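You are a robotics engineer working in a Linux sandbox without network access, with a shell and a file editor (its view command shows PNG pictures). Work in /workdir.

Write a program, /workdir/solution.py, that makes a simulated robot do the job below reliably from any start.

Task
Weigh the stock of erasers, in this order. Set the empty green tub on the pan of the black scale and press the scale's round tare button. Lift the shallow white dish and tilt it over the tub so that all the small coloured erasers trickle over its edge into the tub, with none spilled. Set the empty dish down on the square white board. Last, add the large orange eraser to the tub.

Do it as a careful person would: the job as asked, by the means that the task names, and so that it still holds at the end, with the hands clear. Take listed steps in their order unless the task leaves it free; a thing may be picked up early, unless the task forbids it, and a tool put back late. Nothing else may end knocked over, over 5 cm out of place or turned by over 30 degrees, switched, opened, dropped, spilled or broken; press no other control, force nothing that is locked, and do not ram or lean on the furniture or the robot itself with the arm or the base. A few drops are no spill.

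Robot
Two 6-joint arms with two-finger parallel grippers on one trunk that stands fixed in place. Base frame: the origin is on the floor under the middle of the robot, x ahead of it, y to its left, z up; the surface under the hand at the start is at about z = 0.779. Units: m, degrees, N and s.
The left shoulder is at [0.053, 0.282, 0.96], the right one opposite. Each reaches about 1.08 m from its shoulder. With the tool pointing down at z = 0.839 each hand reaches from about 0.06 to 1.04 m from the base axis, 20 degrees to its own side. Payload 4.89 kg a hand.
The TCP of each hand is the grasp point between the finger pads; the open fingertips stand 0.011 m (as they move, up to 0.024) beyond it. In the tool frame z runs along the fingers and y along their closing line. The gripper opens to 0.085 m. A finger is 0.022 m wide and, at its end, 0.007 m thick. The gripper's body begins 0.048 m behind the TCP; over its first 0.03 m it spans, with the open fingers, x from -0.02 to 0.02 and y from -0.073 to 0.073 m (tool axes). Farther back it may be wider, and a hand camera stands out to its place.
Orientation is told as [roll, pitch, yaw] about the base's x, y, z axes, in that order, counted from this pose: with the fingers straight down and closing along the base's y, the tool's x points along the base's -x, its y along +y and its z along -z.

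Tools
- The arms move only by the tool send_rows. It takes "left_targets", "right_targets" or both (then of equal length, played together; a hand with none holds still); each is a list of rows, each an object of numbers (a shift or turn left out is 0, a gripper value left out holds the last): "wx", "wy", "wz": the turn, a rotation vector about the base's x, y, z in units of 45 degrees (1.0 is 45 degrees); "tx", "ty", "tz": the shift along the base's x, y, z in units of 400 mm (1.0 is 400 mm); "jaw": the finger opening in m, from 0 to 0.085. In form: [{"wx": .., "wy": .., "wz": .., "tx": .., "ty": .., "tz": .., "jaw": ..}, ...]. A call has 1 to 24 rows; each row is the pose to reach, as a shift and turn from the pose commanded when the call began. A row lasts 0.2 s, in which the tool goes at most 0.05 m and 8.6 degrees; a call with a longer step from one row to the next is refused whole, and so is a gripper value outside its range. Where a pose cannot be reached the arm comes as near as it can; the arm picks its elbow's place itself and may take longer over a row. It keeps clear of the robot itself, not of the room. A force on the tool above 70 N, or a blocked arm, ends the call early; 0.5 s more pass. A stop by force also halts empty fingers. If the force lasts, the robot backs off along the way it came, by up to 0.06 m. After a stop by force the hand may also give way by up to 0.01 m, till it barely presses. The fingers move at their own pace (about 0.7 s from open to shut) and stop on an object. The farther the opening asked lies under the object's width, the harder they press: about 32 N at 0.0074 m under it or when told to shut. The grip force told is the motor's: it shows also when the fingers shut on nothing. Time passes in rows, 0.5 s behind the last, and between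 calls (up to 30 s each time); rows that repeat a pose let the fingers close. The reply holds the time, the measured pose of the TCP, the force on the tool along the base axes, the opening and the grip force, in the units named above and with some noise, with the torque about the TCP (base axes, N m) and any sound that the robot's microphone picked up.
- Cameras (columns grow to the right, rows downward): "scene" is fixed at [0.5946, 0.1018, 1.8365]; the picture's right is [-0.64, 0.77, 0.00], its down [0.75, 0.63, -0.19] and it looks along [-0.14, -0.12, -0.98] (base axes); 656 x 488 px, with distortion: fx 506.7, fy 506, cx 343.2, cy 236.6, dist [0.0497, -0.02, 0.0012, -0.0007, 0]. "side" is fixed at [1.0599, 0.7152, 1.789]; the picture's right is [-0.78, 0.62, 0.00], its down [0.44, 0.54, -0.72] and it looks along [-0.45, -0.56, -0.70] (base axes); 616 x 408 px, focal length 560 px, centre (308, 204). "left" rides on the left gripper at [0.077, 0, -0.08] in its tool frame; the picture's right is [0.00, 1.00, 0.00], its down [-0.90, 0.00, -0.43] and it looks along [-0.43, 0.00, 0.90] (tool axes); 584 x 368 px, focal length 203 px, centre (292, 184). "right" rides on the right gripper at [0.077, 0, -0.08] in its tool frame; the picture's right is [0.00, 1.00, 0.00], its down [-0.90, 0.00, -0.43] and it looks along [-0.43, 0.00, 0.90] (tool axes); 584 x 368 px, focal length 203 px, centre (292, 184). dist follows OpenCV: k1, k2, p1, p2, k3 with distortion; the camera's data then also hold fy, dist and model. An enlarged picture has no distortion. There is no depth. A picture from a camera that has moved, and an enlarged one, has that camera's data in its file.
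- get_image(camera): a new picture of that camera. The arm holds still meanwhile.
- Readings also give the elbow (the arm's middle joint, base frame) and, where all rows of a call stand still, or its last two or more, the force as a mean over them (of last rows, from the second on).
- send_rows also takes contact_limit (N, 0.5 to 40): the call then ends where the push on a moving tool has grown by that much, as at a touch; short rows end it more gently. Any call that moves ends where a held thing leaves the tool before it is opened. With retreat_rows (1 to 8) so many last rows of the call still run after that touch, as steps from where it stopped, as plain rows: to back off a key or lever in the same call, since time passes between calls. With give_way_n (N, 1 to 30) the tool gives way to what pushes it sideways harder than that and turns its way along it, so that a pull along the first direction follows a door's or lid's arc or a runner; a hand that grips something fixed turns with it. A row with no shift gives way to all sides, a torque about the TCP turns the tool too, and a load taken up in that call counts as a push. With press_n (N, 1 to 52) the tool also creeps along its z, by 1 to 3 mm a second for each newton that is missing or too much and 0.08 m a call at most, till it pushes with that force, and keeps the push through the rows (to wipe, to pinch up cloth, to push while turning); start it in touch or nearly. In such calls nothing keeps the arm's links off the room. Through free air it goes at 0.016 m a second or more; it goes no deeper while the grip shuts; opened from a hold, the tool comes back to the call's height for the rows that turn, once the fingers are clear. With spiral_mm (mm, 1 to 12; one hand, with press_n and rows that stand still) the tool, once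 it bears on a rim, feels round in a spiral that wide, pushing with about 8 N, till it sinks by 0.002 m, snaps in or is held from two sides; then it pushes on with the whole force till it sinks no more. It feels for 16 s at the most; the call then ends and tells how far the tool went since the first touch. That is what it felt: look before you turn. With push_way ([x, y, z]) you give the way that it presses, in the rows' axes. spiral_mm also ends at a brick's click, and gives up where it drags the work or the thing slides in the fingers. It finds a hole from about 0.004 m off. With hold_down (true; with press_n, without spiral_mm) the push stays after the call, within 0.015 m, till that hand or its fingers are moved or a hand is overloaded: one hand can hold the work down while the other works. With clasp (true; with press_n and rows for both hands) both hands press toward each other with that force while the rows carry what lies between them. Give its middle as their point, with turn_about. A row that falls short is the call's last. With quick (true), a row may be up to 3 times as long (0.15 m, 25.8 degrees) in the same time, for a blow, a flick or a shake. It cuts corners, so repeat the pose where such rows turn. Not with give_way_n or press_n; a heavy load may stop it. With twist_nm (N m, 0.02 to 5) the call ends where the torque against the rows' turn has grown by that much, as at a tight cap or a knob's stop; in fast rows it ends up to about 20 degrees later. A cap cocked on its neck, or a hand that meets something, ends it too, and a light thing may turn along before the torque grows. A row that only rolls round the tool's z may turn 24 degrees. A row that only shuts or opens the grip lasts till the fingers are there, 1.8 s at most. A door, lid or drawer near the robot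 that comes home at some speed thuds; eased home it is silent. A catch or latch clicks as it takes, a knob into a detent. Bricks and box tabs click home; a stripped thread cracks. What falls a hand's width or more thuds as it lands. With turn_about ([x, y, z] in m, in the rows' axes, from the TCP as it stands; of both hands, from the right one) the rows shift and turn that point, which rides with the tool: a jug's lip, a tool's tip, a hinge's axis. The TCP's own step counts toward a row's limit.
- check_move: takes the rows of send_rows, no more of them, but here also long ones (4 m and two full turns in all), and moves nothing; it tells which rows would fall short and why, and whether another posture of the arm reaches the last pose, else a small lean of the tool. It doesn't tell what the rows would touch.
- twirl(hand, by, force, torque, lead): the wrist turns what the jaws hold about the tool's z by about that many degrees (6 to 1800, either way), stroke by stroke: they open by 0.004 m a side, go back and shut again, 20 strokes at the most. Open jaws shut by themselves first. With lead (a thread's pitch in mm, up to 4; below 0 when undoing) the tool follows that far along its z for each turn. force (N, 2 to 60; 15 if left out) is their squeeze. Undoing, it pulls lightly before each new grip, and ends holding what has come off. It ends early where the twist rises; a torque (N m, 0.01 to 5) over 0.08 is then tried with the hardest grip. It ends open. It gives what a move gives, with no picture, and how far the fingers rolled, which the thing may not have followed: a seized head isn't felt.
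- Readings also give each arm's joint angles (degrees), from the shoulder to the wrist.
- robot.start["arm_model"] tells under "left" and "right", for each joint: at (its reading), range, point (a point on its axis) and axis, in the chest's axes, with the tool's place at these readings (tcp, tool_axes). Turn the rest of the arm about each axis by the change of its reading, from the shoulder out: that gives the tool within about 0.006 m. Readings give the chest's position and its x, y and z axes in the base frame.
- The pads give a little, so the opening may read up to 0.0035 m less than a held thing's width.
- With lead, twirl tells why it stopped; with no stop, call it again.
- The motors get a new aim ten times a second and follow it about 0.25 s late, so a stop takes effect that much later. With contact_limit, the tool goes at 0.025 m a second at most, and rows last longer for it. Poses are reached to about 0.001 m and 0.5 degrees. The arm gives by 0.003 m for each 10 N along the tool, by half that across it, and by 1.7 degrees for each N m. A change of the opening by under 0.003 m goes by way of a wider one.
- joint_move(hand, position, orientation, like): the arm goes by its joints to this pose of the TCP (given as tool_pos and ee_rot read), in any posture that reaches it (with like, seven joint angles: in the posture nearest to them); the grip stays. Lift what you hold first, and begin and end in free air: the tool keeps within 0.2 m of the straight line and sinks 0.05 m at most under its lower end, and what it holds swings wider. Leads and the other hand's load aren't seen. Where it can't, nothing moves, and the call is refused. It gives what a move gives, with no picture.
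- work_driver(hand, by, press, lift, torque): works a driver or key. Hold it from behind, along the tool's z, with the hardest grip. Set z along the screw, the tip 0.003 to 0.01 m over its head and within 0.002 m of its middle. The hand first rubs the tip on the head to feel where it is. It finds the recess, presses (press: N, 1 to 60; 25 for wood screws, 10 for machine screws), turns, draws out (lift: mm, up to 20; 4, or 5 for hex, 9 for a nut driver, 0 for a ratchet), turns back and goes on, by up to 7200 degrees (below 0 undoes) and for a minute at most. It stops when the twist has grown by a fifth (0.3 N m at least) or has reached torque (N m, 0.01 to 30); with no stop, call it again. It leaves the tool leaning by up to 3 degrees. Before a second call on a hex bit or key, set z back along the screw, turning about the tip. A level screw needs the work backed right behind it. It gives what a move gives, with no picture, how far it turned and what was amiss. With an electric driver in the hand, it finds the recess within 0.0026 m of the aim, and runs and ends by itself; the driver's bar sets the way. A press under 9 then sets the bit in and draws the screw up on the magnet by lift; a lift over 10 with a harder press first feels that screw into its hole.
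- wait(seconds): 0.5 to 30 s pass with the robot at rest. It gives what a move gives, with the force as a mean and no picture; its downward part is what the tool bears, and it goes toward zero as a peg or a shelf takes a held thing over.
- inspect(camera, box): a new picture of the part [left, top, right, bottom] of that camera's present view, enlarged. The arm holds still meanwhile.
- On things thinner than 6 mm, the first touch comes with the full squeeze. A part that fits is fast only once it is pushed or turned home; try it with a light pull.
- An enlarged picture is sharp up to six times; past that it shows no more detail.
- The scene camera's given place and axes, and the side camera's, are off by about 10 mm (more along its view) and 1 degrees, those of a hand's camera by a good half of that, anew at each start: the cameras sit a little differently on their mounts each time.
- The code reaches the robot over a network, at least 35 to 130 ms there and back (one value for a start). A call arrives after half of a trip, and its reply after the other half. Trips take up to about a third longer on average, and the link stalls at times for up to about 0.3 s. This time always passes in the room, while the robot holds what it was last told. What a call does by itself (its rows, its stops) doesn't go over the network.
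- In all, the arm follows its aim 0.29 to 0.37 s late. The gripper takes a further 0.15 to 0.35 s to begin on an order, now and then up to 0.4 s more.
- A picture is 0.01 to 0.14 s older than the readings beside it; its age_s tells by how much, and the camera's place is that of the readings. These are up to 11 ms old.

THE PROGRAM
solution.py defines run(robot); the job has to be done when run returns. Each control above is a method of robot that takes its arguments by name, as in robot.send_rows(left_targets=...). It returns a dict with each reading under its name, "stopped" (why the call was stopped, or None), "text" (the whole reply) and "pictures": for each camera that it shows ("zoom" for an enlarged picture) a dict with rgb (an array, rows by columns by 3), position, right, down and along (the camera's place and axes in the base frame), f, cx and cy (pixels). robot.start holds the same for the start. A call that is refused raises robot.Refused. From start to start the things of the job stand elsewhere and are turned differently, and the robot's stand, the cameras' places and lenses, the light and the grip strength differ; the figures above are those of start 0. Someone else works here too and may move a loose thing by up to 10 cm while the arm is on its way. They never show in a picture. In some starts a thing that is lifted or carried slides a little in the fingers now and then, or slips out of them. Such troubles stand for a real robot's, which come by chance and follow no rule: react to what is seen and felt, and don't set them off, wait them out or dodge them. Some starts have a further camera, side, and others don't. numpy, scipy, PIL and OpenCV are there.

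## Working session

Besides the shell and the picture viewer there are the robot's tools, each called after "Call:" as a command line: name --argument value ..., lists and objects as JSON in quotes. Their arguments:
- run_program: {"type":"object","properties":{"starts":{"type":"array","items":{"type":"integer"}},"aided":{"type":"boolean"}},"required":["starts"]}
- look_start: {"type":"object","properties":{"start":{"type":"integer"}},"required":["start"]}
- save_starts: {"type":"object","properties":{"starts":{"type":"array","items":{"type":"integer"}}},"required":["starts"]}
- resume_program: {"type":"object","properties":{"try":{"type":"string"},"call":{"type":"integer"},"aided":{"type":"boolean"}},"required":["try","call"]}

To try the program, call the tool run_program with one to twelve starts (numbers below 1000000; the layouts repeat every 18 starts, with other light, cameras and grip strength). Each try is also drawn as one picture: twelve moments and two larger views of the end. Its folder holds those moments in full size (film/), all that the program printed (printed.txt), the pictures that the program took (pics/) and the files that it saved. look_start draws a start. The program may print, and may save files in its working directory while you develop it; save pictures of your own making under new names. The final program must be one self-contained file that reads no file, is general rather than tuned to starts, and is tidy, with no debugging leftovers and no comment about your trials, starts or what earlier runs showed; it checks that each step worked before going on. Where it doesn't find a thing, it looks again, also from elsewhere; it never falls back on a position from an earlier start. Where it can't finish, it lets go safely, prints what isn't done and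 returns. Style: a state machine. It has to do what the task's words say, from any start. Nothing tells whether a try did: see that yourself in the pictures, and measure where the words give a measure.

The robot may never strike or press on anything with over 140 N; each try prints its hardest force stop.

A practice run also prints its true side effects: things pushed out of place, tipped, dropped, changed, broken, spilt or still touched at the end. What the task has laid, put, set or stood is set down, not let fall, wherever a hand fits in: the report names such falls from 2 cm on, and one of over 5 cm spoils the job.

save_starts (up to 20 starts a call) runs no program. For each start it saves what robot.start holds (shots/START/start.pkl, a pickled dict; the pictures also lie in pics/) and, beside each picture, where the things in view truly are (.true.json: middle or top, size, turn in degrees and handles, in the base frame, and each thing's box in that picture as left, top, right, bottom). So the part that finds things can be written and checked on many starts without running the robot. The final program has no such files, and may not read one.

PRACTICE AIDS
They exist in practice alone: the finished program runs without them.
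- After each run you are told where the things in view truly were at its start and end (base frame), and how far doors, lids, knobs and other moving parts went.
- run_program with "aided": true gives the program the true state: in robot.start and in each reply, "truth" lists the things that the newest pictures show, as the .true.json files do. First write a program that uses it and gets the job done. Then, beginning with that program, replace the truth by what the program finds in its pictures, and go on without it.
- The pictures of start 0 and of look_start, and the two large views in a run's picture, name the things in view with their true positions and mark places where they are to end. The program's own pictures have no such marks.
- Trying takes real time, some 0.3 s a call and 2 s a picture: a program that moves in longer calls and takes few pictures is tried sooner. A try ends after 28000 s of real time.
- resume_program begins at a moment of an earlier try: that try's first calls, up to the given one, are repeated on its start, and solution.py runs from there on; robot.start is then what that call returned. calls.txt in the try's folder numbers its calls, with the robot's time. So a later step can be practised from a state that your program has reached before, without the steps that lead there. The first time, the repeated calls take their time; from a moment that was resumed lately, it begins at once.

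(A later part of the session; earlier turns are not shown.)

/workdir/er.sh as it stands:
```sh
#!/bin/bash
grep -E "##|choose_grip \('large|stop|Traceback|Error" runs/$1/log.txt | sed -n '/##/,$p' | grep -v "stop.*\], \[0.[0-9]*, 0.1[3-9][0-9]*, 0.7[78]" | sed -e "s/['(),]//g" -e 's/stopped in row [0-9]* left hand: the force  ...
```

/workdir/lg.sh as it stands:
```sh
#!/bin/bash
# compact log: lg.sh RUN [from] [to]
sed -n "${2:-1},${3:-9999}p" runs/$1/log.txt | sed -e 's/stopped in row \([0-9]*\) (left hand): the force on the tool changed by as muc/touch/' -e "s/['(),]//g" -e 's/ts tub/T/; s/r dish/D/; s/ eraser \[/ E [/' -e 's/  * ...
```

```bash
cd /workdir && ./er.sh 027_start402; echo; ./er.sh 027_start408; echo; ./er.sh 027_start234
```

```text
 91.9 ## lies [0.898 0.275] -97.0 tray None
 94.5 grip 120 19 [-2.0 -20.0 -7.0]
 108.6 ## got 0 [0.898 0.275 0.785] -97.0 tray None
 115.8 stop touch [] [0.8847 0.1627 0.7816] [-0.4 1.0 1.0]
 141.9 ## lies [0.903 0.082] -90.0 tray None
 145.0 grip 120 82 [-5.0 -10.0 -90.0]
 212.1 stop touch [] [0.8959 0.1824 0.7915] [0.3 0.7 0.0]
 218.9 grip 72 3 [-5.0 -0.0 -88.0]
 231.4 ## got 0 [0.9 0.157 0.785] -91.0 tray [0.89 -0.058]
 238.2 stop touch [] [0.8395 0.1653 0.7853] [-0.8 0.0 0.1]
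 262.6 ## lies [0.847 0.091] -68.0 tray [0.89 -0.058]
 265.6 grip 120 72 [-19.0 -7.0 -68.0]
 329.0 stop touch [] [0.8344 0.1815 0.7863] [0.0 0.6 0.5]
 335.1 grip 72 0 [-19.0 -8.0 -68.0]
 347.8 ## got 0 [0.847 0.153 0.786] -67.0 tray [0.889 -0.074]
 354.1 stop touch [] [0.8385 0.1689 0.7867] [-0.6 -0.9 0.8]
 378.6 ## lies [0.839 0.08] -47.0 tray [0.889 -0.074]
 381.7 grip 120 72 [-15.0 -13.0 -48.0]
 448.7 stop touch [] [0.8176 0.1732 0.7864] [0.3 0.9 0.8]
 454.7 grip 72 3 [-4.0 -3.0 -48.0]
 469.8 ## got 0 [0.838 0.15 0.786] -48.0 tray [0.889 -0.074]
 476.4 stop touch [] [0.8407 0.1661 0.7862] [0.2 0.1 -0.4]
 501.1 ## lies [0.841 0.084] -51.0 tray [0.889 -0.074]
 504.0 grip 120 72 [-16.0 -12.0 -51.0]
 569.8 stop touch [] [0.82 0.1748 0.7863] [0.4 -0.6 0.3]
 576.0 grip 72 3 [-4.0 -3.0 -50.0]
 588.5 ## got 0 [0.841 0.15 0.786] -51.0 tray [0.889 -0.074]
 595.1 stop touch [] [0.84 0.1629 0.7858] [0.4 -0.2 -0.2]
 619.6 ## lies [0.836 0.085] -64.0 tray [0.889 -0.074]
 622.4 grip 120 72 [-18.0 -9.0 -65.0]
 687.4 stop touch [] [0.8215 0.1814 0.789] [0.3 -0.2 0.2]
 693.3 grip 72 3 [-4.0 -2.0 -64.0]
 708.6 ## got 0 [0.834 0.153 0.787] -64.0 tray [0.889 -0.074]
 714.8 stop touch [] [0.8389 0.1656 0.7852] [0.4 -0.5 0.2]
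 739.6 ## lies [0.844 0.088] -59.0 tray [0.889 -0.074]
 742.5 grip 120 72 [-17.0 -10.0 -59.0]
 776.4 stop touch [] [0.8268 0.113 0.7856] [-0.1 0.3 0.0]
 806.7 stop touch [] [0.8263 0.1787 0.7863] [-0.6 1.1 1.4]
 812.9 grip 72 0 [-17.0 -10.0 -59.0]
 825.4 ## got 0 [0.841 0.152 0.787] -58.0 tray [0.889 -0.074]
 831.8 stop touch [] [0.8383 0.1684 0.7879] [0.0 0.1 1.3]
 856.5 ## lies [0.843 0.082] -52.0 tray [0.889 -0.074]
 859.4 grip 120 72 [-16.0 -12.0 -52.0]
 925.3 stop touch [] [0.8216 0.1746 0.7862] [1.0 -0.2 1.0]
 931.7 grip 72 3 [-4.0 -3.0 -52.0]
 946.8 ## got 0 [0.84 0.152 0.787] -52.0 tray [0.889 -0.074]
 953.5 stop touch [] [0.8404 0.1646 0.7852] [0.1 -0.1 1.5]

 71.6 ## lies [0.905 0.223] -102.0 tray None
 73.8 grip 120 33 [2.0 -6.0 -13.0]
 88.9 ## got 0 [0.905 0.223 0.786] -103.0 tray None
 95.4 stop touch [] [0.8952 0.2228 0.782] [-0.1 0.6 0.4]
 121.4 ## lies [0.896 0.131] -90.0 tray None
 124.3 grip 120 72 [-20.0 -0.0 -89.0]
 191.6 stop touch [] [0.8956 0.2326 0.787] [-0.3 -1.1 1.4]
 197.8 grip 72 6 [10.0 -0.0 -90.0]
 218.5 ## fail the fingers did not get hold of the large eraser [0.896 0.2] -90.0
 224.2 ## lies [0.982 0.156] -90.0 tray [0.939 -0.006]
 226.8 grip 120 16 [-10.0 -10.0 89.0]
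 282.2 ## got 1 [0.984 0.181 0.788] -91.0 tray [0.939 -0.006]
 290.1 stop touch [] [0.9401 0.1962 0.7893] [-0.7 -0.3 1.2]
 318.4 ## lies [0.956 0.156] -138.0 tray [0.939 -0.006]
 321.0 grip 120 82 [-11.0 -3.0 -138.0]
 380.4 stop touch [] [0.9744 0.2207 0.7882] [-0.4 0.0 1.1]
 386.8 grip 72 18 [-15.0 -14.0 -47.0]
 405.1 ## got 0 [0.956 0.199 0.786] -138.0 tray [0.939 -0.006]
 412.1 stop touch [] [0.9109 0.1897 0.7829] [0.2 0.6 -0.1]
 432.3 ## lies [0.911 0.148] -179.0 tray [0.939 -0.006]
 434.9 grip 120 19 [-20.0 0.0 -90.0]
 484.6 ## got 0 [0.911 0.16 0.788] -179.0 tray [0.939 -0.006]
 491.8 stop touch [] [0.9237 0.2258 0.7817] [0.7 -0.3 0.4]
 516.2 ## lies [0.929 0.146] -179.0 tray [0.939 -0.006]
 519.6 grip 120 19 [-20.0 -0.0 -90.0]
 570.5 ## got 0 [0.931 0.16 0.788] -179.0 tray [0.939 -0.006]
 579.8 stop touch [] [0.959 0.219 0.7816] [0.2 0.1 0.3]
 607.2 ## lies [0.969 0.131] -89.0 tray [0.939 -0.006]
 609.9 grip 120 105 [-10.0 -10.0 91.0]
 678.1 stop touch [] [0.9642 0.2316 0.7911] [0.3 0.2 1.0]
 684.8 grip 72 13 [5.0 -10.0 92.0]
 700.7 ## got 0 [0.97 0.201 0.787] -88.0 tray [0.939 -0.006]
 711.5 stop touch [] [0.9203 0.2139 0.7891] [-0.4 1.1 0.6]
 737.4 ## lies [0.919 0.137] -179.0 tray [0.939 -0.006]
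 740.3 grip 120 108 [-20.0 -0.0 -90.0]
 799.1 stop touch [] [0.9175 0.1991 0.7815] [-0.5 0.1 0.1]
 805.3 grip 72 27 [-5.0 -0.0 -90.0]
 820.6 ## got 0 [0.918 0.18 0.786] -180.0 tray [0.939 -0.006]
 827.8 stop touch [] [0.9267 0.2231 0.7807] [0.4 -0.3 1.5]
 853.7 ## lies [0.955 0.161] -126.0 tray [0.939 -0.006]
 856.3 grip 120 82 [-10.0 -5.0 -127.0]
 913.5 stop touch [] [0.9696 0.2261 0.7898] [-0.5 -0.2 0.6]
 919.7 grip 72 21 [-14.0 -14.0 -36.0]
 937.7 ## got 0 [0.955 0.201 0.787] -127.0 tray [0.939 -0.006]
 945.4 stop touch [] [0.9274 0.2236 0.7848] [0.6 -0.4 0.0]
 970.4 ## lies [0.929 0.147] -179.0 tray [0.939 -0.006]
 973.3 grip 120 19 [-20.0 0.0 -90.0]
1022.9 ## got 0 [0.929 0.159 0.788] -179.0 tray [0.939 -0.006]
1032.1 stop touch [] [0.9577 0.2188 0.7818] [-1.0 -0.8 0.7]
1059.7 ## lies [0.967 0.131] -90.0 tray [0.939 -0.006]
1062.6 grip 120 105 [-10.0 -10.0 91.0]
1131.7 stop touch [] [0.9642 0.2309 0.7899] [-0.3 0.0 1.0]
1137.8 grip 72 15 [-10.0 -0.0 90.0]
1142.4 ## fail the arm fell short of its aim [0.967 0.202] -91.0
1148.8 ## lies [0.967 0.202] -91.0 tray [0.939 -0.006]
1151.1 grip 120 8 [10.0 -10.0 -90.0]
1168.3 ## got 1 [0.969 0.203 0.786] -89.0 tray [0.939 -0.006]
1175.2 stop touch [] [0.8987 0.1969 0.7914] [-0.1 0.8 1.4]
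1200.4 ## lies [0.904 0.133] -64.0 tray [0.939 -0.006]
1203.3 grip 120 74 [-22.0 0.0 -63.0]
1270.8 stop touch [] [0.8923 0.233 0.7906] [0.7 -0.2 0.1]
1276.9 grip 72 0 [-18.0 -8.0 -66.0]
1290.0 ## got 0 [0.904 0.203 0.786] -65.0 tray [0.939 -0.006]
1300.7 stop touch [] [0.9026 0.2096 0.788] [0.1 0.0 0.8]
1330.0 ## lies [0.935 0.158] 58.0 tray [0.939 -0.006]
1332.9 grip 120 87 [-14.0 -4.0 60.0]
1389.8 stop touch [] [0.9448 0.229 0.7898] [0.9 0.6 0.7]
1396.4 grip 72 3 [4.0 -3.0 58.0]
1412.2 ## got 0 [0.934 0.202 0.786] 58.0 tray [0.939 -0.006]
1420.7 stop touch [] [0.9475 0.2062 0.7856] [-0.2 -0.4 0.1]
1447.1 ## lies [0.947 0.144] -4.0 tray [0.939 -0.006]
1449.9 grip 120 114 [-20.0 1.0 -94.0]
1506.6 stop touch [] [0.948 0.2002 0.7819] [0.4 0.4 0.4]
1512.6 grip 72 54 [-5.0 0.0 -94.0]
1528.4 ## got 0 [0.946 0.183 0.787] -4.0 tray [0.939 -0.006]
1533.9 stop touch [] [0.9461 0.1837 0.7802] [-0.1 0.1 1.1]
1546.2 ## lies [0.946 0.183] -4.0 tray [0.939 -0.006]
1548.2 grip 120 54 [-5.0 0.0 -94.0]
1565.3 ## got 0 [0.946 0.183 0.787] -4.0 tray [0.939 -0.006]
1570.9 stop touch [] [0.946 0.1845 0.7802] [-0.3 0.0 0.7]
1583.1 ## lies [0.946 0.183] -4.0 tray [0.939 -0.006]
1585.5 grip 120 54 [-5.0 0.0 -94.0]
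1601.8 ## got 0 [0.946 0.183 0.786] -4.0 tray [0.939 -0.006]
1612.2 stop touch [] [0.9458 0.1855 0.78] [-0.7 0.6 0.6]
1624.5 ## lies [0.946 0.183] -4.0 tray [0.939 -0.006]
1626.7 grip 120 54 [-5.0 0.0 -94.0]
1642.9 ## got 0 [0.946 0.183 0.787] -4.0 tray [0.939 -0.006]
1648.5 stop touch [] [0.9468 0.1859 0.7806] [-0.1 -0.3 0.2]
1661.0 ## lies [0.947 0.184] -4.0 tray [0.939 -0.006]
1663.3 grip 120 54 [-5.0 0.0 -94.0]
1680.7 ## got 0 [0.947 0.185 0.787] -4.0 tray [0.939 -0.006]
1686.3 stop touch [] [0.9477 0.1867 0.7803] [0.1 0.5 2.4]

 69.6 ## lies [0.797 0.152] -51.0 tray [0.839 -0.054]
 72.0 grip 120 3 [-4.0 -3.0 -51.0]
 92.8 ## fail the fingers did not get hold of the large eraser [0.797 0.152] -51.0
 97.0 ## lies [0.814 0.102] -48.0 tray [0.839 -0.054]
 99.8 grip 120 72 [-15.0 -14.0 -47.0]
 158.2 stop touch [] [0.7933 0.1737 0.7863] [0.3 0.3 -0.4]
 164.6 grip 72 3 [-4.0 -3.0 -47.0]
 180.4 ## got 1 [0.817 0.152 0.784] -48.0 tray [0.839 -0.054]
 188.8 stop touch [] [0.8391 0.1624 0.7881] [0.0 0.0 1.0]
 217.0 ## lies [0.842 0.086] 0.0 tray [0.839 -0.054]
 220.0 grip 120 114 [-20.0 0.0 -90.0]
 279.0 stop touch [] [0.8414 0.1479 0.7818] [0.6 -0.3 0.4]
 285.1 grip 72 54 [-5.0 -0.0 -90.0]
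 301.4 ## got 0 [0.844 0.133 0.787] 0.0 tray [0.839 -0.054]
 308.2 stop touch [] [0.8715 0.1475 0.7801] [-0.2 -1.2 1.2]
 332.0 ## lies [0.871 0.097] 1.0 tray [0.839 -0.054]
 334.9 grip 120 52 [-20.0 -3.0 -91.0]
 386.0 ## got 0 [0.871 0.111 0.787] 1.0 tray [0.839 -0.054]
 393.7 stop touch [] [0.8174 0.1761 0.7833] [0.3 0.1 0.7]
 419.0 ## lies [0.825 0.096] 37.0 tray [0.839 -0.054]
 421.8 grip 120 94 [-20.0 10.0 -143.0]
 459.1 stop touch [] [0.8478 0.1187 0.7891] [-0.2 0.1 0.5]
 484.2 stop touch [] [0.8484 0.1738 0.7889] [-0.7 -0.6 0.8]
 490.4 grip 72 45 [-16.0 -13.0 -51.0]
 508.8 ## got 0 [0.827 0.15 0.785] 40.0 tray [0.839 -0.054]
 517.4 stop touch [] [0.8896 0.1749 0.782] [-0.8 1.2 -0.7]
 544.0 ## lies [0.869 0.101] -38.0 tray [0.839 -0.054]
 547.1 grip 120 74 [-20.0 -10.0 -36.0]
 604.5 stop touch [] [0.8457 0.1713 0.7886] [0.3 -0.1 0.3]
 611.1 grip 72 0 [-12.0 -16.0 -39.0]
 623.5 ## got 0 [0.869 0.149 0.787] -37.0 tray [0.839 -0.054]
 631.7 stop touch [] [0.8303 0.1571 0.7872] [-0.1 1.0 -0.3]
 658.8 ## lies [0.844 0.092] 11.0 tray [0.839 -0.054]
 661.4 grip 120 114 [-20.0 -4.0 -79.0]
 719.5 stop touch [] [0.8412 0.1494 0.7817] [-0.7 0.2 2.2]
 725.8 grip 72 45 [-20.0 -4.0 -78.0]
 738.4 ## got 0 [0.844 0.136 0.786] 12.0 tray [0.839 -0.054]
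 745.0 stop touch [] [0.8595 0.1444 0.7813] [-0.3 -0.2 0.8]
 769.0 ## lies [0.862 0.089] 6.0 tray [0.839 -0.054]
 771.6 grip 120 114 [-20.0 -2.0 -85.0]
 831.8 stop touch [] [0.8592 0.1497 0.7814] [-1.0 -0.4 0.3]
 837.9 grip 72 54 [-5.0 -0.0 -84.0]
 853.2 ## got 0 [0.861 0.133 0.786] 6.0 tray [0.839 -0.054]
 864.2 stop touch [] [0.8925 0.1515 0.7797] [0.3 0.1 1.0]
 893.1 ## lies [0.888 0.097] 166.0 tray [0.839 -0.054]
 896.0 grip 120 19 [-19.0 5.0 -103.0]
 951.1 ## got 0 [0.89 0.118 0.788] 166.0 tray [0.839 -0.054]
 954.8 stop touch [] [0.8909 0.1316 0.7821] [-0.4 -0.2 1.1]
```

```bash
cd /workdir && cat runs/027_start402/printed.txt | head -20; ./lg.sh 027_start402 1 60 | cut -c1-200; grep -n "fell short\|free_hand" runs/027_start402/log.txt | head -20
```

```text
PLACE_TUB: the fingers did not get hold of the tub
TARE: the arm fell short of its aim
TARE: the arm fell short of its aim
TARE: the arm fell short of its aim
TARE: the arm fell short of its aim
TARE: the arm fell short of its aim
TARE: the arm fell short of its aim
TARE: the arm fell short of its aim
TARE: the arm fell short of its aim
Not done: tare the scale; pour the small erasers into the tub; set the dish on the board; add the large eraser
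 0.0 == park
 0.0 == survey
 6.8 pic 0 T [0.722 -0.171 0.812] y-10.0 t0; D [0.47 0.18 0.77] y-90.0 t0; E [0.898 0.275 0.766] y-97.0 t0;
 10.2 pic 1 T [0.722 -0.171 0.812] y-10.0 t0; D [0.47 0.18 0.77] y-90.0 t0; E [0.898 0.275 0.766] y-97.0 t0;
 13.7 pic 2 T [0.722 -0.171 0.812] y-10.0 t0; D [0.47 0.18 0.77] y-90.0 t0; E [0.898 0.275 0.766] y-97.0 t0;
 17.3 pic 3 T [0.722 -0.171 0.812] y-10.0 t0; D [0.47 0.18 0.77] y-90.0 t0; E [0.898 0.275 0.766] y-97.0 t0;
 19.9 pic 4 T [0.722 -0.171 0.812] y-10.0 t0; D [0.47 0.18 0.77] y-90.0 t0; E [0.898 0.275 0.766] y-97.0 t0;
 22.5 pic 5 T [0.722 -0.171 0.812] y-10.0 t0; D [0.47 0.18 0.77] y-90.0 t0; E [0.898 0.275 0.766] y-97.0 t0;
 26.1 pic 6 T [0.722 -0.171 0.812] y-10.0 t0; D [0.47 0.18 0.77] y-90.0 t0; E [0.898 0.275 0.766] y-97.0 t0;
 26.1 mount [0.0023 0.0006 0.0128 0.0864 0.3671 -0.1248] 49
 26.1 spot tub [0.721 -0.1723 0.8392] y-10 t0
 26.1 spot dish None
 26.1 spot dish [0.4697 0.1807 0.7789] y90 t0
 26.1 spot large E [0.8974 0.2758 0.7709] y-98 t0
 26.1 == place_tub
 26.1 choose_grip tub 16 14 [1.0 -26.0 -12.0]
 39.0 pic 7 T [0.722 -0.171 0.812] y-10.0 t0; D [0.47 0.18 0.77] y-90.0 t0; E [0.898 0.275 0.766] y-97.0 t0;
 39.0 spot tub [0.7275 -0.1721 0.8392] y-10 t0
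 40.6 stop touch [] [0.7201 -0.2127 0.8605] [0.5 0.4 0.8]
 50.4 free_hand "Setbackthe fingers did not get hold of the tub"
 50.4 == place_tub
 50.4 choose_grip tub 16 4 [-9.0 -24.0 -8.0]
 52.7 pic 8 T [0.714 -0.201 0.812] y-10.0 t0; D [0.47 0.18 0.77] y-90.0 t0; E [0.898 0.275 0.766] y-97.0 t0;
 52.7 spot tub None
 57.2 pic 9 T [0.714 -0.201 0.812] y-10.0 t0; D [0.47 0.18 0.77] y-90.0 t0; E [0.898 0.275 0.766] y-97.0 t0;
 57.2 spot tub [0.7134 -0.2015 0.8392] y-12 t0
 57.2 choose_grip tub 16 14 [0.0 -26.0 -13.0]
 60.3 pic 10 T [0.714 -0.201 0.812] y-10.0 t0; D [0.47 0.18 0.77] y-90.0 t0; E [0.898 0.275 0.766] y-97.0 t0;
 60.3 spot tub [0.7132 -0.2008 0.8392] y-10 t0
 70.2 pic 11 T [0.713 -0.201 0.832] y-10.0 t1; D [0.47 0.18 0.77] y-90.0 t0; E [0.898 0.275 0.766] y-97.0 t0;
 70.2 gauge [0.7129 -0.2008 0.86] y-9 t0 slide [-1.0 -1.0 1.0] [-0.0 0.0 -1.0] 0.0029
 78.1 pic 12 T [0.707 0.182 0.827] y76.0 t1; D [0.47 0.18 0.77] y-90.0 t0; E [0.898 0.275 0.766] y-97.0 t0;
 78.1 gauge [0.7067 0.1821 0.8543] y77 t0 slide [-1.0 -0.0 1.0] [-0.0 1.0 -1.0] 0.0029
 79.7 stop touchh [] [0.7467 0.1682 0.8274] [-1.0 0.1 0.6]
 86.0 pic 13 T [0.708 0.179 0.805] y75.0 t0; D [0.47 0.18 0.77] y-90.0 t0; E [0.898 0.275 0.766] y-97.0 t0;
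 86.0 spot tub [0.7071 0.1789 0.8319] y75 t0
 91.9 pic 14 T [0.708 0.179 0.805] y75.0 t0; D [0.47 0.18 0.77] y-90.0 t0; E [0.898 0.275 0.766] y-97.0 t0;
 91.9 spot large E [0.8976 0.2754 0.7709] y-98 t0
 91.9 ## lies [0.898 0.275 0.766] -97.0 tray None
 94.5 pic 15 T [0.708 0.179 0.805] y75.0 t0; D [0.47 0.18 0.77] y-90.0 t0; E [0.898 0.275 0.766] y-97.0 t0;
 94.5 spot large E [0.8976 0.2752 0.7709] y-97 t0
 94.5 choose_grip large eraser 120 19 [-2.0 -20.0 -7.0]
 98.1 pic 16 T [0.708 0.179 0.805] y75.0 t0; D [0.47 0.18 0.77] y-90.0 t0; E [0.898 0.275 0.766] y-97.0 t0;
 98.1 spot large E [0.8978 0.2752 0.7709] y-97 t0
 108.6 pic 17 T [0.708 0.179 0.805] y75.0 t0; D [0.47 0.18 0.77] y-90.0 t0; E [0.898 0.275 0.785] y-97.0 t0;
 108.6 gauge [0.8976 0.2751 0.7903] y-97 t0 slide [1.0 0.0 -0.0] [-0.0 -0.0 0.0] 0.0621
 108.6 ## got 0 [0.898 0.275 0.785] -97.0 tray None
 114.3 pic 18 T [0.708 0.179 0.805] y75.0 t0; D [0.47 0.18 0.77] y-90.0 t0; E [0.895 0.16 0.786] y-104.0 t0;
 114.3 gauge [0.893 0.1609 0.7923] y-104 t0 slide [1.0 0.0 -2.0] [-0.0 -0.0 0.0] 0.0621
 115.8 stop touchh [] [0.8847 0.1627 0.7816] [-0.4 1.0 1.0]
 138.4 free_hand "Setbackthe arm fell short of its aim"
 141.9 pic 19 T [0.708 0.179 0.805] y75.0 t0; D [0.47 0.18 0.77] y-90.0 t0; E [0.903 0.082 0.766] y-90.0 t0;
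 141.9 spot large E [0.9031 0.0806 0.7709] y-88 t0
 141.9 ## lies [0.903 0.082 0.766] -90.0 tray None
 145.0 pic 20 T [0.708 0.179 0.805] y75.0 t0; D [0.47 0.18 0.77] y-90.0 t0; E [0.903 0.082 0.766] y-90.0 t0;
 145.0 spot large E [0.9027 0.0811 0.7709] y-89 t0
 145.0 choose_grip large eraser 120 82 [-5.0 -10.0 -90.0]
 150.5 pic 21 T [0.708 0.179 0.805] y75.0 t0; D [0.47 0.18 0.77] y-90.0 t0; E [0.903 0.082 0.766] y-90.0 t0;
 150.5 spot large E [0.9026 0.0812 0.7709] y-88 t0
 208.3 pic 22 T [0.708 0.179 0.805] y75.0 t0; D [0.47 0.18 0.77] y-90.0 t0; E [0.903 0.131 0.789] y-89.0 t0;
20:  50.4    free_hand ("Setback('the fingers did not get hold of the tub')",)
51: 138.4    free_hand ("Setback('the arm fell short of its aim')",)
74: 259.1    free_hand ("Setback('the arm fell short of its aim')",)
97: 375.1    free_hand ("Setback('the arm fell short of its aim')",)
120: 497.6    free_hand ("Setback('the arm fell short of its aim')",)
143: 616.1    free_hand ("Setback('the arm fell short of its aim')",)
166: 736.1    free_hand ("Setback('the arm fell short of its aim')",)
190: 852.9    free_hand ("Setback('the arm fell short of its aim')",)
213: 974.8    free_hand ("Setback('the arm fell short of its aim')",)
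214: 976.0    free_hand ('None',)
```

```bash
cd /workdir && ls runs/027_start402 | head; grep -n -B6 "free_hand" runs/027_start408/log.txt | cut -c1-180 | head -80
```

```text
calls.txt
film
film.png
log.pkl
log.txt
pics
printed.txt
solution.py
41-  91.0    check left hand would fall short: row 2, 3 (row 2: joint 3 at its end (1 is at the shoulder); short by 0.019 m and 27.0 degrees; no clear posture reaches the last pos
42-  91.0    check left hand would fall short: row 2, 3 (row 2: joint 3 at its end (1 is at the shoulder); short by 0.018 m and 28.0 degrees; no clear posture reaches the last pos
43-  91.0    check left hand would fall short: row 2, 3 (row 2: joint 3 at its end (1 is at the shoulder); short by 0.033 m and 26.0 degrees; no clear posture reaches the last pos
44-  93.8    pic 15 ts tub [0.761, 0.23, 0.805] y-97.0 t0; r dish [0.52, 0.23, 0.77] y-90.0 t0; eraser [0.896, 0.225, 0.793] y-96.0 t1;
45-  93.8    gauge ('[0.8989, 0.2254, 0.7943] y-96 t1', 'slide', [-2.0, 1.0, 5.0], [-0.0, -0.0, 0.0], 0.0619)
46-  95.4    stop stopped in row 11 (left hand): the force on the tool changed by as muc [] [0.8952, 0.2228, 0.782] [-0.1, 0.6, 0.4]
47: 117.7    free_hand ("Setback('the arm fell short of its aim')",)
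--
59- 189.8    gauge ('[0.895, 0.2013, 0.7931] y-90 t0', 'slide', [0.0, 0.0, 0.0], [0.0, 0.0, 0.0], 0.0221)
60- 191.6    stop stopped in row 10 (left hand): the force on the tool changed by as muc [] [0.8956, 0.2326, 0.787] [-0.3, -1.1, 1.4]
61- 197.8    choose_grip ('large eraser', 72, 6, [10.0, -0.0, -90.0])
62- 202.7    pic 21 ts tub [0.761, 0.23, 0.805] y-97.0 t0; r dish [0.52, 0.23, 0.77] y-90.0 t0; eraser [0.896, 0.2, 0.766] y-90.0 t0;
63- 202.7    spot ('large eraser', '[0.896, 0.2017, 0.7717] y-90 t0')
64- 218.5 ## fail the fingers did not get hold of the large eraser ([0.896, 0.2, 0.766], -90.0)
65: 220.6    free_hand ("Setback('the fingers did not get hold of the large eraser')",)
--
140- 570.5    pic 43 ts tub [0.761, 0.23, 0.805] y-97.0 t0; r dish [0.52, 0.23, 0.77] y-90.0 t0; eraser [0.931, 0.16, 0.788] y-179.0 t0;
141- 570.5    gauge ('[0.932, 0.1633, 0.7947] y-180 t0', 'slide', [3.0, 1.0, -1.0], [-0.0, -0.0, 0.0], 0.0619)
142- 570.5 ## got 0 ([0.931, 0.16, 0.788], -179.0) tray ([0.939, -0.006, 0.802], -89.0)
143- 578.3    pic 44 ts tub [0.761, 0.23, 0.805] y-97.0 t0; r dish [0.52, 0.23, 0.77] y-90.0 t0; eraser [0.975, 0.224, 0.787] y-78.0 t0;
144- 578.3    gauge ('[0.9742, 0.2242, 0.7928] y-78 t0', 'slide', [0.0, 1.0, -0.0], [-0.0, -0.0, 0.0], 0.0619)
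145- 579.8    stop stopped in row 10 (left hand): the force on the tool changed by as muc [] [0.959, 0.219, 0.7816] [0.2, 0.1, 0.3]
146: 603.5    free_hand ("Setback('the arm fell short of its aim')",)
--
240-1022.9    gauge ('[0.9301, 0.1622, 0.7945] y-180 t0', 'slide', [1.0, 1.0, -1.0], [-0.0, -0.0, -0.0], 0.0621)
241-1022.9 ## got 0 ([0.929, 0.159, 0.788], -179.0) tray ([0.939, -0.006, 0.802], -89.0)
242-1025.0    check left hand would fall short: row 1, 2 (row 1: joint 3 at its end (1 is at the shoulder); short by 0.052 m and 22.0 degrees; no clear posture reaches the last pos
243-1030.6    pic 73 ts tub [0.761, 0.23, 0.805] y-97.0 t0; r dish [0.52, 0.23, 0.77] y-90.0 t0; eraser [0.973, 0.223, 0.786] y-78.0 t0;
244-1030.6    gauge ('[0.9728, 0.2235, 0.7921] y-78 t0', 'slide', [-1.0, 1.0, 1.0], [-0.0, -0.0, -0.0], 0.0621)
245-1032.1    stop stopped in row 10 (left hand): the force on the tool changed by as muc [] [0.9577, 0.2188, 0.7818] [-1.0, -0.8, 0.7]
246:1055.8    free_hand ("Setback('the arm fell short of its aim')",)
--
264-1137.8    check left hand would fall short: row 3, 4 (row 3: joint 3 at its end (1 is at the shoulder); short by 0.036 m and 0.0 degrees; no clear posture reaches the last pose
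265-1137.8    check left hand would fall short: row 5, 6 (row 5: joint 3 at its end (1 is at the shoulder); short by 0.109 m and 0.0 degrees; no clear posture reaches the last pose
266-1137.8    choose_grip ('large eraser', 72, 15, [-10.0, -0.0, 90.0])
267-1140.4    pic 79 ts tub [0.761, 0.23, 0.805] y-97.0 t0; r dish [0.52, 0.23, 0.77] y-90.0 t0; eraser [0.967, 0.202, 0.766] y-91.0 t0;
268-1140.4    spot ('large eraser', '[0.9677, 0.2026, 0.7717] y-91 t0')
269-1142.4 ## fail the arm fell short of its aim ([0.967, 0.202, 0.766], -91.0)
270:1144.5    free_hand ("Setback('the arm fell short of its aim')",)
--
354-1528.4    pic 107 ts tub [0.761, 0.23, 0.805] y-97.0 t0; r dish [0.52, 0.23, 0.77] y-90.0 t0; eraser [0.946, 0.183, 0.787] y-4.0 t0;
355-1528.4    gauge ('[0.9457, 0.1831, 0.7914] y-4 t0', 'slide', [-0.0, -0.0, 2.0], [-0.0, -0.0, 0.0], 0.0619)
356-1528.4 ## got 0 ([0.946, 0.183, 0.787], -4.0) tray ([0.939, -0.006, 0.802], -89.0)
357-1532.4    pic 108 ts tub [0.761, 0.23, 0.805] y-97.0 t0; r dish [0.52, 0.23, 0.77] y-90.0 t0; eraser [0.948, 0.183, 0.788] y-4.0 t1;
358-1532.4    gauge ('[0.9481, 0.1833, 0.7928] y-4 t0', 'slide', [1.0, -0.0, 2.0], [0.0, -0.0, 0.0], 0.0619)
359-1533.9    stop stopped in row 10 (left hand): the force on the tool changed by as muc [] [0.9461, 0.1837, 0.7802] [-0.1, 0.1, 1.1]
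360:1540.2    free_hand ("Setback('the arm fell short of its aim')",)
--
369-1565.3    pic 112 ts tub [0.761, 0.23, 0.805] y-97.0 t0; r dish [0.52, 0.23, 0.77] y-90.0 t0; eraser [0.946, 0.183, 0.787] y-4.0 t0;
370-1565.3    gauge ('[0.9458, 0.1833, 0.7917] y-4 t0', 'slide', [0.0, 0.0, 1.0], [-0.0, -0.0, 0.0], 0.0618)
371-1565.3 ## got 0 ([0.946, 0.183, 0.787], -4.0) tray ([0.939, -0.006, 0.802], -89.0)
372-1569.3    pic 113 ts tub [0.761, 0.23, 0.805] y-97.0 t0; r dish [0.52, 0.23, 0.77] y-90.0 t0; eraser [0.946, 0.182, 0.788] y-4.0 t0;
373-1569.3    gauge ('[0.9465, 0.1831, 0.7931] y-4 t0', 'slide', [0.0, 0.0, 1.0], [-0.0, -0.0, 0.0], 0.0618)
374-1570.9    stop stopped in row 10 (left hand): the force on the tool changed by as muc [] [0.946, 0.1845, 0.7802] [-0.3, 0.0, 0.7]
375:1577.1    free_hand ("Setback('the arm fell short of its aim')",)
--
384-1601.8    pic 117 ts tub [0.761, 0.23, 0.805] y-97.0 t0; r dish [0.52, 0.23, 0.77] y-90.0 t0; eraser [0.946, 0.183, 0.786] y-4.0 t0;
385-1601.8    gauge ('[0.9459, 0.1835, 0.7904] y-4 t0', 'slide', [-1.0, -0.0, 2.0], [-0.0, -0.0, -0.0], 0.0621)
386-1601.8 ## got 0 ([0.946, 0.183, 0.786], -4.0) tray ([0.939, -0.006, 0.802], -89.0)
387-1610.7    pic 118 ts tub [0.761, 0.23, 0.805] y-97.0 t0; r dish [0.52, 0.23, 0.77] y-90.0 t0; eraser [0.946, 0.184, 0.789] y-3.0 t0;
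388-1610.7    gauge ('[0.9458, 0.1841, 0.794] y-4 t0', 'slide', [-1.0, 0.0, 2.0], [-0.0, -0.0, -0.0], 0.0621)
389-1612.2    stop stopped in row 11 (left hand): the force on the tool changed by as muc [] [0.9458, 0.1855, 0.78] [-0.7, 0.6, 0.6]
390:1618.6    free_hand ("Setback('the arm fell short of its aim')",)
--
399-1642.9    pic 122 ts tub [0.761, 0.23, 0.805] y-97.0 t0; r dish [0.52, 0.23, 0.77] y-90.0 t0; eraser [0.946, 0.183, 0.787] y-4.0 t0;
400-1642.9    gauge ('[0.9464, 0.1835, 0.7914] y-4 t0', 'slide', [-0.0, 0.0, 2.0], [-0.0, -0.0, 0.0], 0.0623)
401-1642.9 ## got 0 ([0.946, 0.183, 0.787], -4.0) tray ([0.939, -0.006, 0.802], -89.0)
402-1647.0    pic 123 ts tub [0.761, 0.23, 0.805] y-97.0 t0; r dish [0.52, 0.23, 0.77] y-90.0 t0; eraser [0.946, 0.184, 0.787] y-4.0 t0;
403-1647.0    gauge ('[0.9454, 0.1838, 0.7918] y-4 t0', 'slide', [-0.0, -0.0, 2.0], [-0.0, -0.0, 0.0], 0.0623)
404-1648.5    stop stopped in row 12 (left hand): the force on the tool changed by as muc [] [0.9468, 0.1859, 0.7806] [-0.1, -0.3, 0.2]
405:1655.0    free_hand ("Setback('the arm fell short of its aim')",)
--
414-1680.7    pic 127 ts tub [0.761, 0.23, 0.805] y-97.0 t0; r dish [0.52, 0.23, 0.77] y-90.0 t0; eraser [0.947, 0.185, 0.787] y-4.0 t0;
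415-1680.7    gauge ('[0.9468, 0.1848, 0.7913] y-4 t0', 'slide', [-1.0, -0.0, 2.0], [-0.0, -0.0, 0.0], 0.0617)
416-1680.7 ## got 0 ([0.947, 0.185, 0.787], -4.0) tray ([0.939, -0.006, 0.802], -89.0)
417-1684.8    pic 128 ts tub [0.761, 0.23, 0.805] y-97.0 t0; r dish [0.52, 0.23, 0.77] y-90.0 t0; eraser [0.947, 0.185, 0.789] y-4.0 t0;
418-1684.8    gauge ('[0.9473, 0.1849, 0.7931] y-4 t0', 'slide', [-1.0, -0.0, 2.0], [-0.0, -0.0, 0.0], 0.0617)
419-1686.3    stop stopped in row 11 (left hand): the force on the tool changed by as muc [] [0.9477, 0.1867, 0.7803] [0.1, 0.5, 2.4]
420:1692.7    free_hand ("Setback('the arm fell short of its aim')",)
421:1695.0    free_hand ('None',)
```

```bash
cd /workdir && sed -n 25,50p runs/027_start402/calls.txt | cut -c1-260; grep -n "TUB_GRIPS" -B30 -A12 src/e_plan.py | sed -n 1,150p
```

```text
25 39.0 s get_image
26 40.6 s send_rows
27 44.1 s send_rows
28 45.3 s send_rows
29 48.8 s send_rows
30 50.4 s send_rows
31 50.7 s check_move
32 52.7 s send_rows
33 52.8 s get_image
34 53.2 s check_move
35 54.8 s send_rows
36 57.2 s send_rows
37 57.3 s get_image
38 57.9 s check_move
39 60.3 s send_rows
40 60.4 s get_image
41 61.9 s send_rows
42 66.8 s send_rows
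43 68.6 s send_rows
44 70.2 s send_rows
45 70.3 s get_image
46 73.3 s send_rows
47 78.1 s send_rows
48 78.2 s get_image
49 79.7 s send_rows
50 82.1 s send_rows
35-
36-
37-def eraser_grips(quarters, rolls, shifts):
38-    """Span the eraser with the fingertips just off the desk: across it in even quarters, along it in odd ones."""
39-    for quarter, lean, roll, shift in product(quarters, (-20, -5, 10), rolls, shifts):
40-        along, ahead = quarter % 2, heading(90 * quarter)
41-        width = ERASER_SIZE[1 - along]
42-        opening = width + 0.012
43-        hand = Pose(np.zeros(3), turn(ahead * roll) @ Pose.tool(np.zeros(3), 90 * quarter, lean).axes)
44-        between_pads = hand.place(UP * (fingertip(width) - 0.008)) * [1, 1, 0]
45-        lowest = min(hand.place(np.concatenate(gripper_parts(gap)))[:, 2].min() for gap in (width, opening))
46-        hand += ahead * shift - between_pads + UP * (0.0015 - ERASER_SIZE[2] - lowest)
47-        cost = 2 * along + (lean + 20) / 30 + (0.3 + 0.4 * along) * abs(roll) + (300 + 100 * along) * abs(shift)
48-        yield Grip(hand, hand.nudged([-0.02, 0, -0.09, 0, 0, 0]), hand.nudged([0, 0, -0.075, 0, 0, 0]),
49-                   opening, 0.0, width, cost, shyness=20, swivel=0.0 if along else 12.0)
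50-
51-
52-@dataclass(frozen=True, eq=False)
53-class Thing:
54-    name: str
55-    size: np.ndarray
56-    body: np.ndarray
57-    shape: Shape
58-    ends_alike: bool
59-
60-
61-THE_TUB = Thing("tub", TUB_SIZE, TUB_BODY, TUB, ends_alike=True)
62-THE_DISH = Thing("dish", DISH_SIZE, DISH_BODY, DISH, ends_alike=True)
63-THE_ERASER = Thing("large eraser", ERASER_SIZE, ERASER_BODY, SLEEVE, ends_alike=False)
64-
65:TUB_GRIPS = tuple(wall_grips(TUB_SIZE, depth=0.03, slant=5.5, opening=0.04, width=0.003, leans=(-25, -5)))
66-RIM_GRIPS = tuple(wall_grips(DISH_SIZE, depth=0.009, slant=0, opening=0.016, width=0.002, leans=(0,)))
67-POURING_GRIPS = tuple(pouring_grips())
68-ERASER_GRIPS = (*eraser_grips((0, 2), rolls=(0, -10, 10), shifts=(0,)),
69-                *eraser_grips((1, 3), rolls=(0, -3, 3), shifts=(0, -0.009, 0.009)))
70-DRAWING_GRIPS = (*eraser_grips((0, 2), rolls=(0, -10, 10), shifts=(-0.026, 0.026)),
71-                 *eraser_grips((1, 3), rolls=(0,), shifts=(-0.014, 0.014)))
72-
73-
74-class Clutter:
75-    """The fixed things, and the space just over the desk that no picture has yet shown to be empty."""
76-
77-    def __init__(self, views, desk, slabs):
```

```bash
cd /workdir && cat t_p.py; python t_p.py 027_start402:7 027_start402:8 027_start402:9 027_start402:10
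```

```text
from dev import *
ims=[]; C={}
for a in sys.argv[1:]:
    r,i=a.split(':'); L=C.setdefault(r,pickle.load(open('runs/'+r+'/log.pkl','rb'))) if r not in C else C[r]
    im=L[int(i)]['pic']['rgb'].copy(); cv2.putText(im,a,(5,15),0,0.5,(255,0,0),1); ims.append(im)
save(ims,2 if len(ims)<=4 else 3)
```

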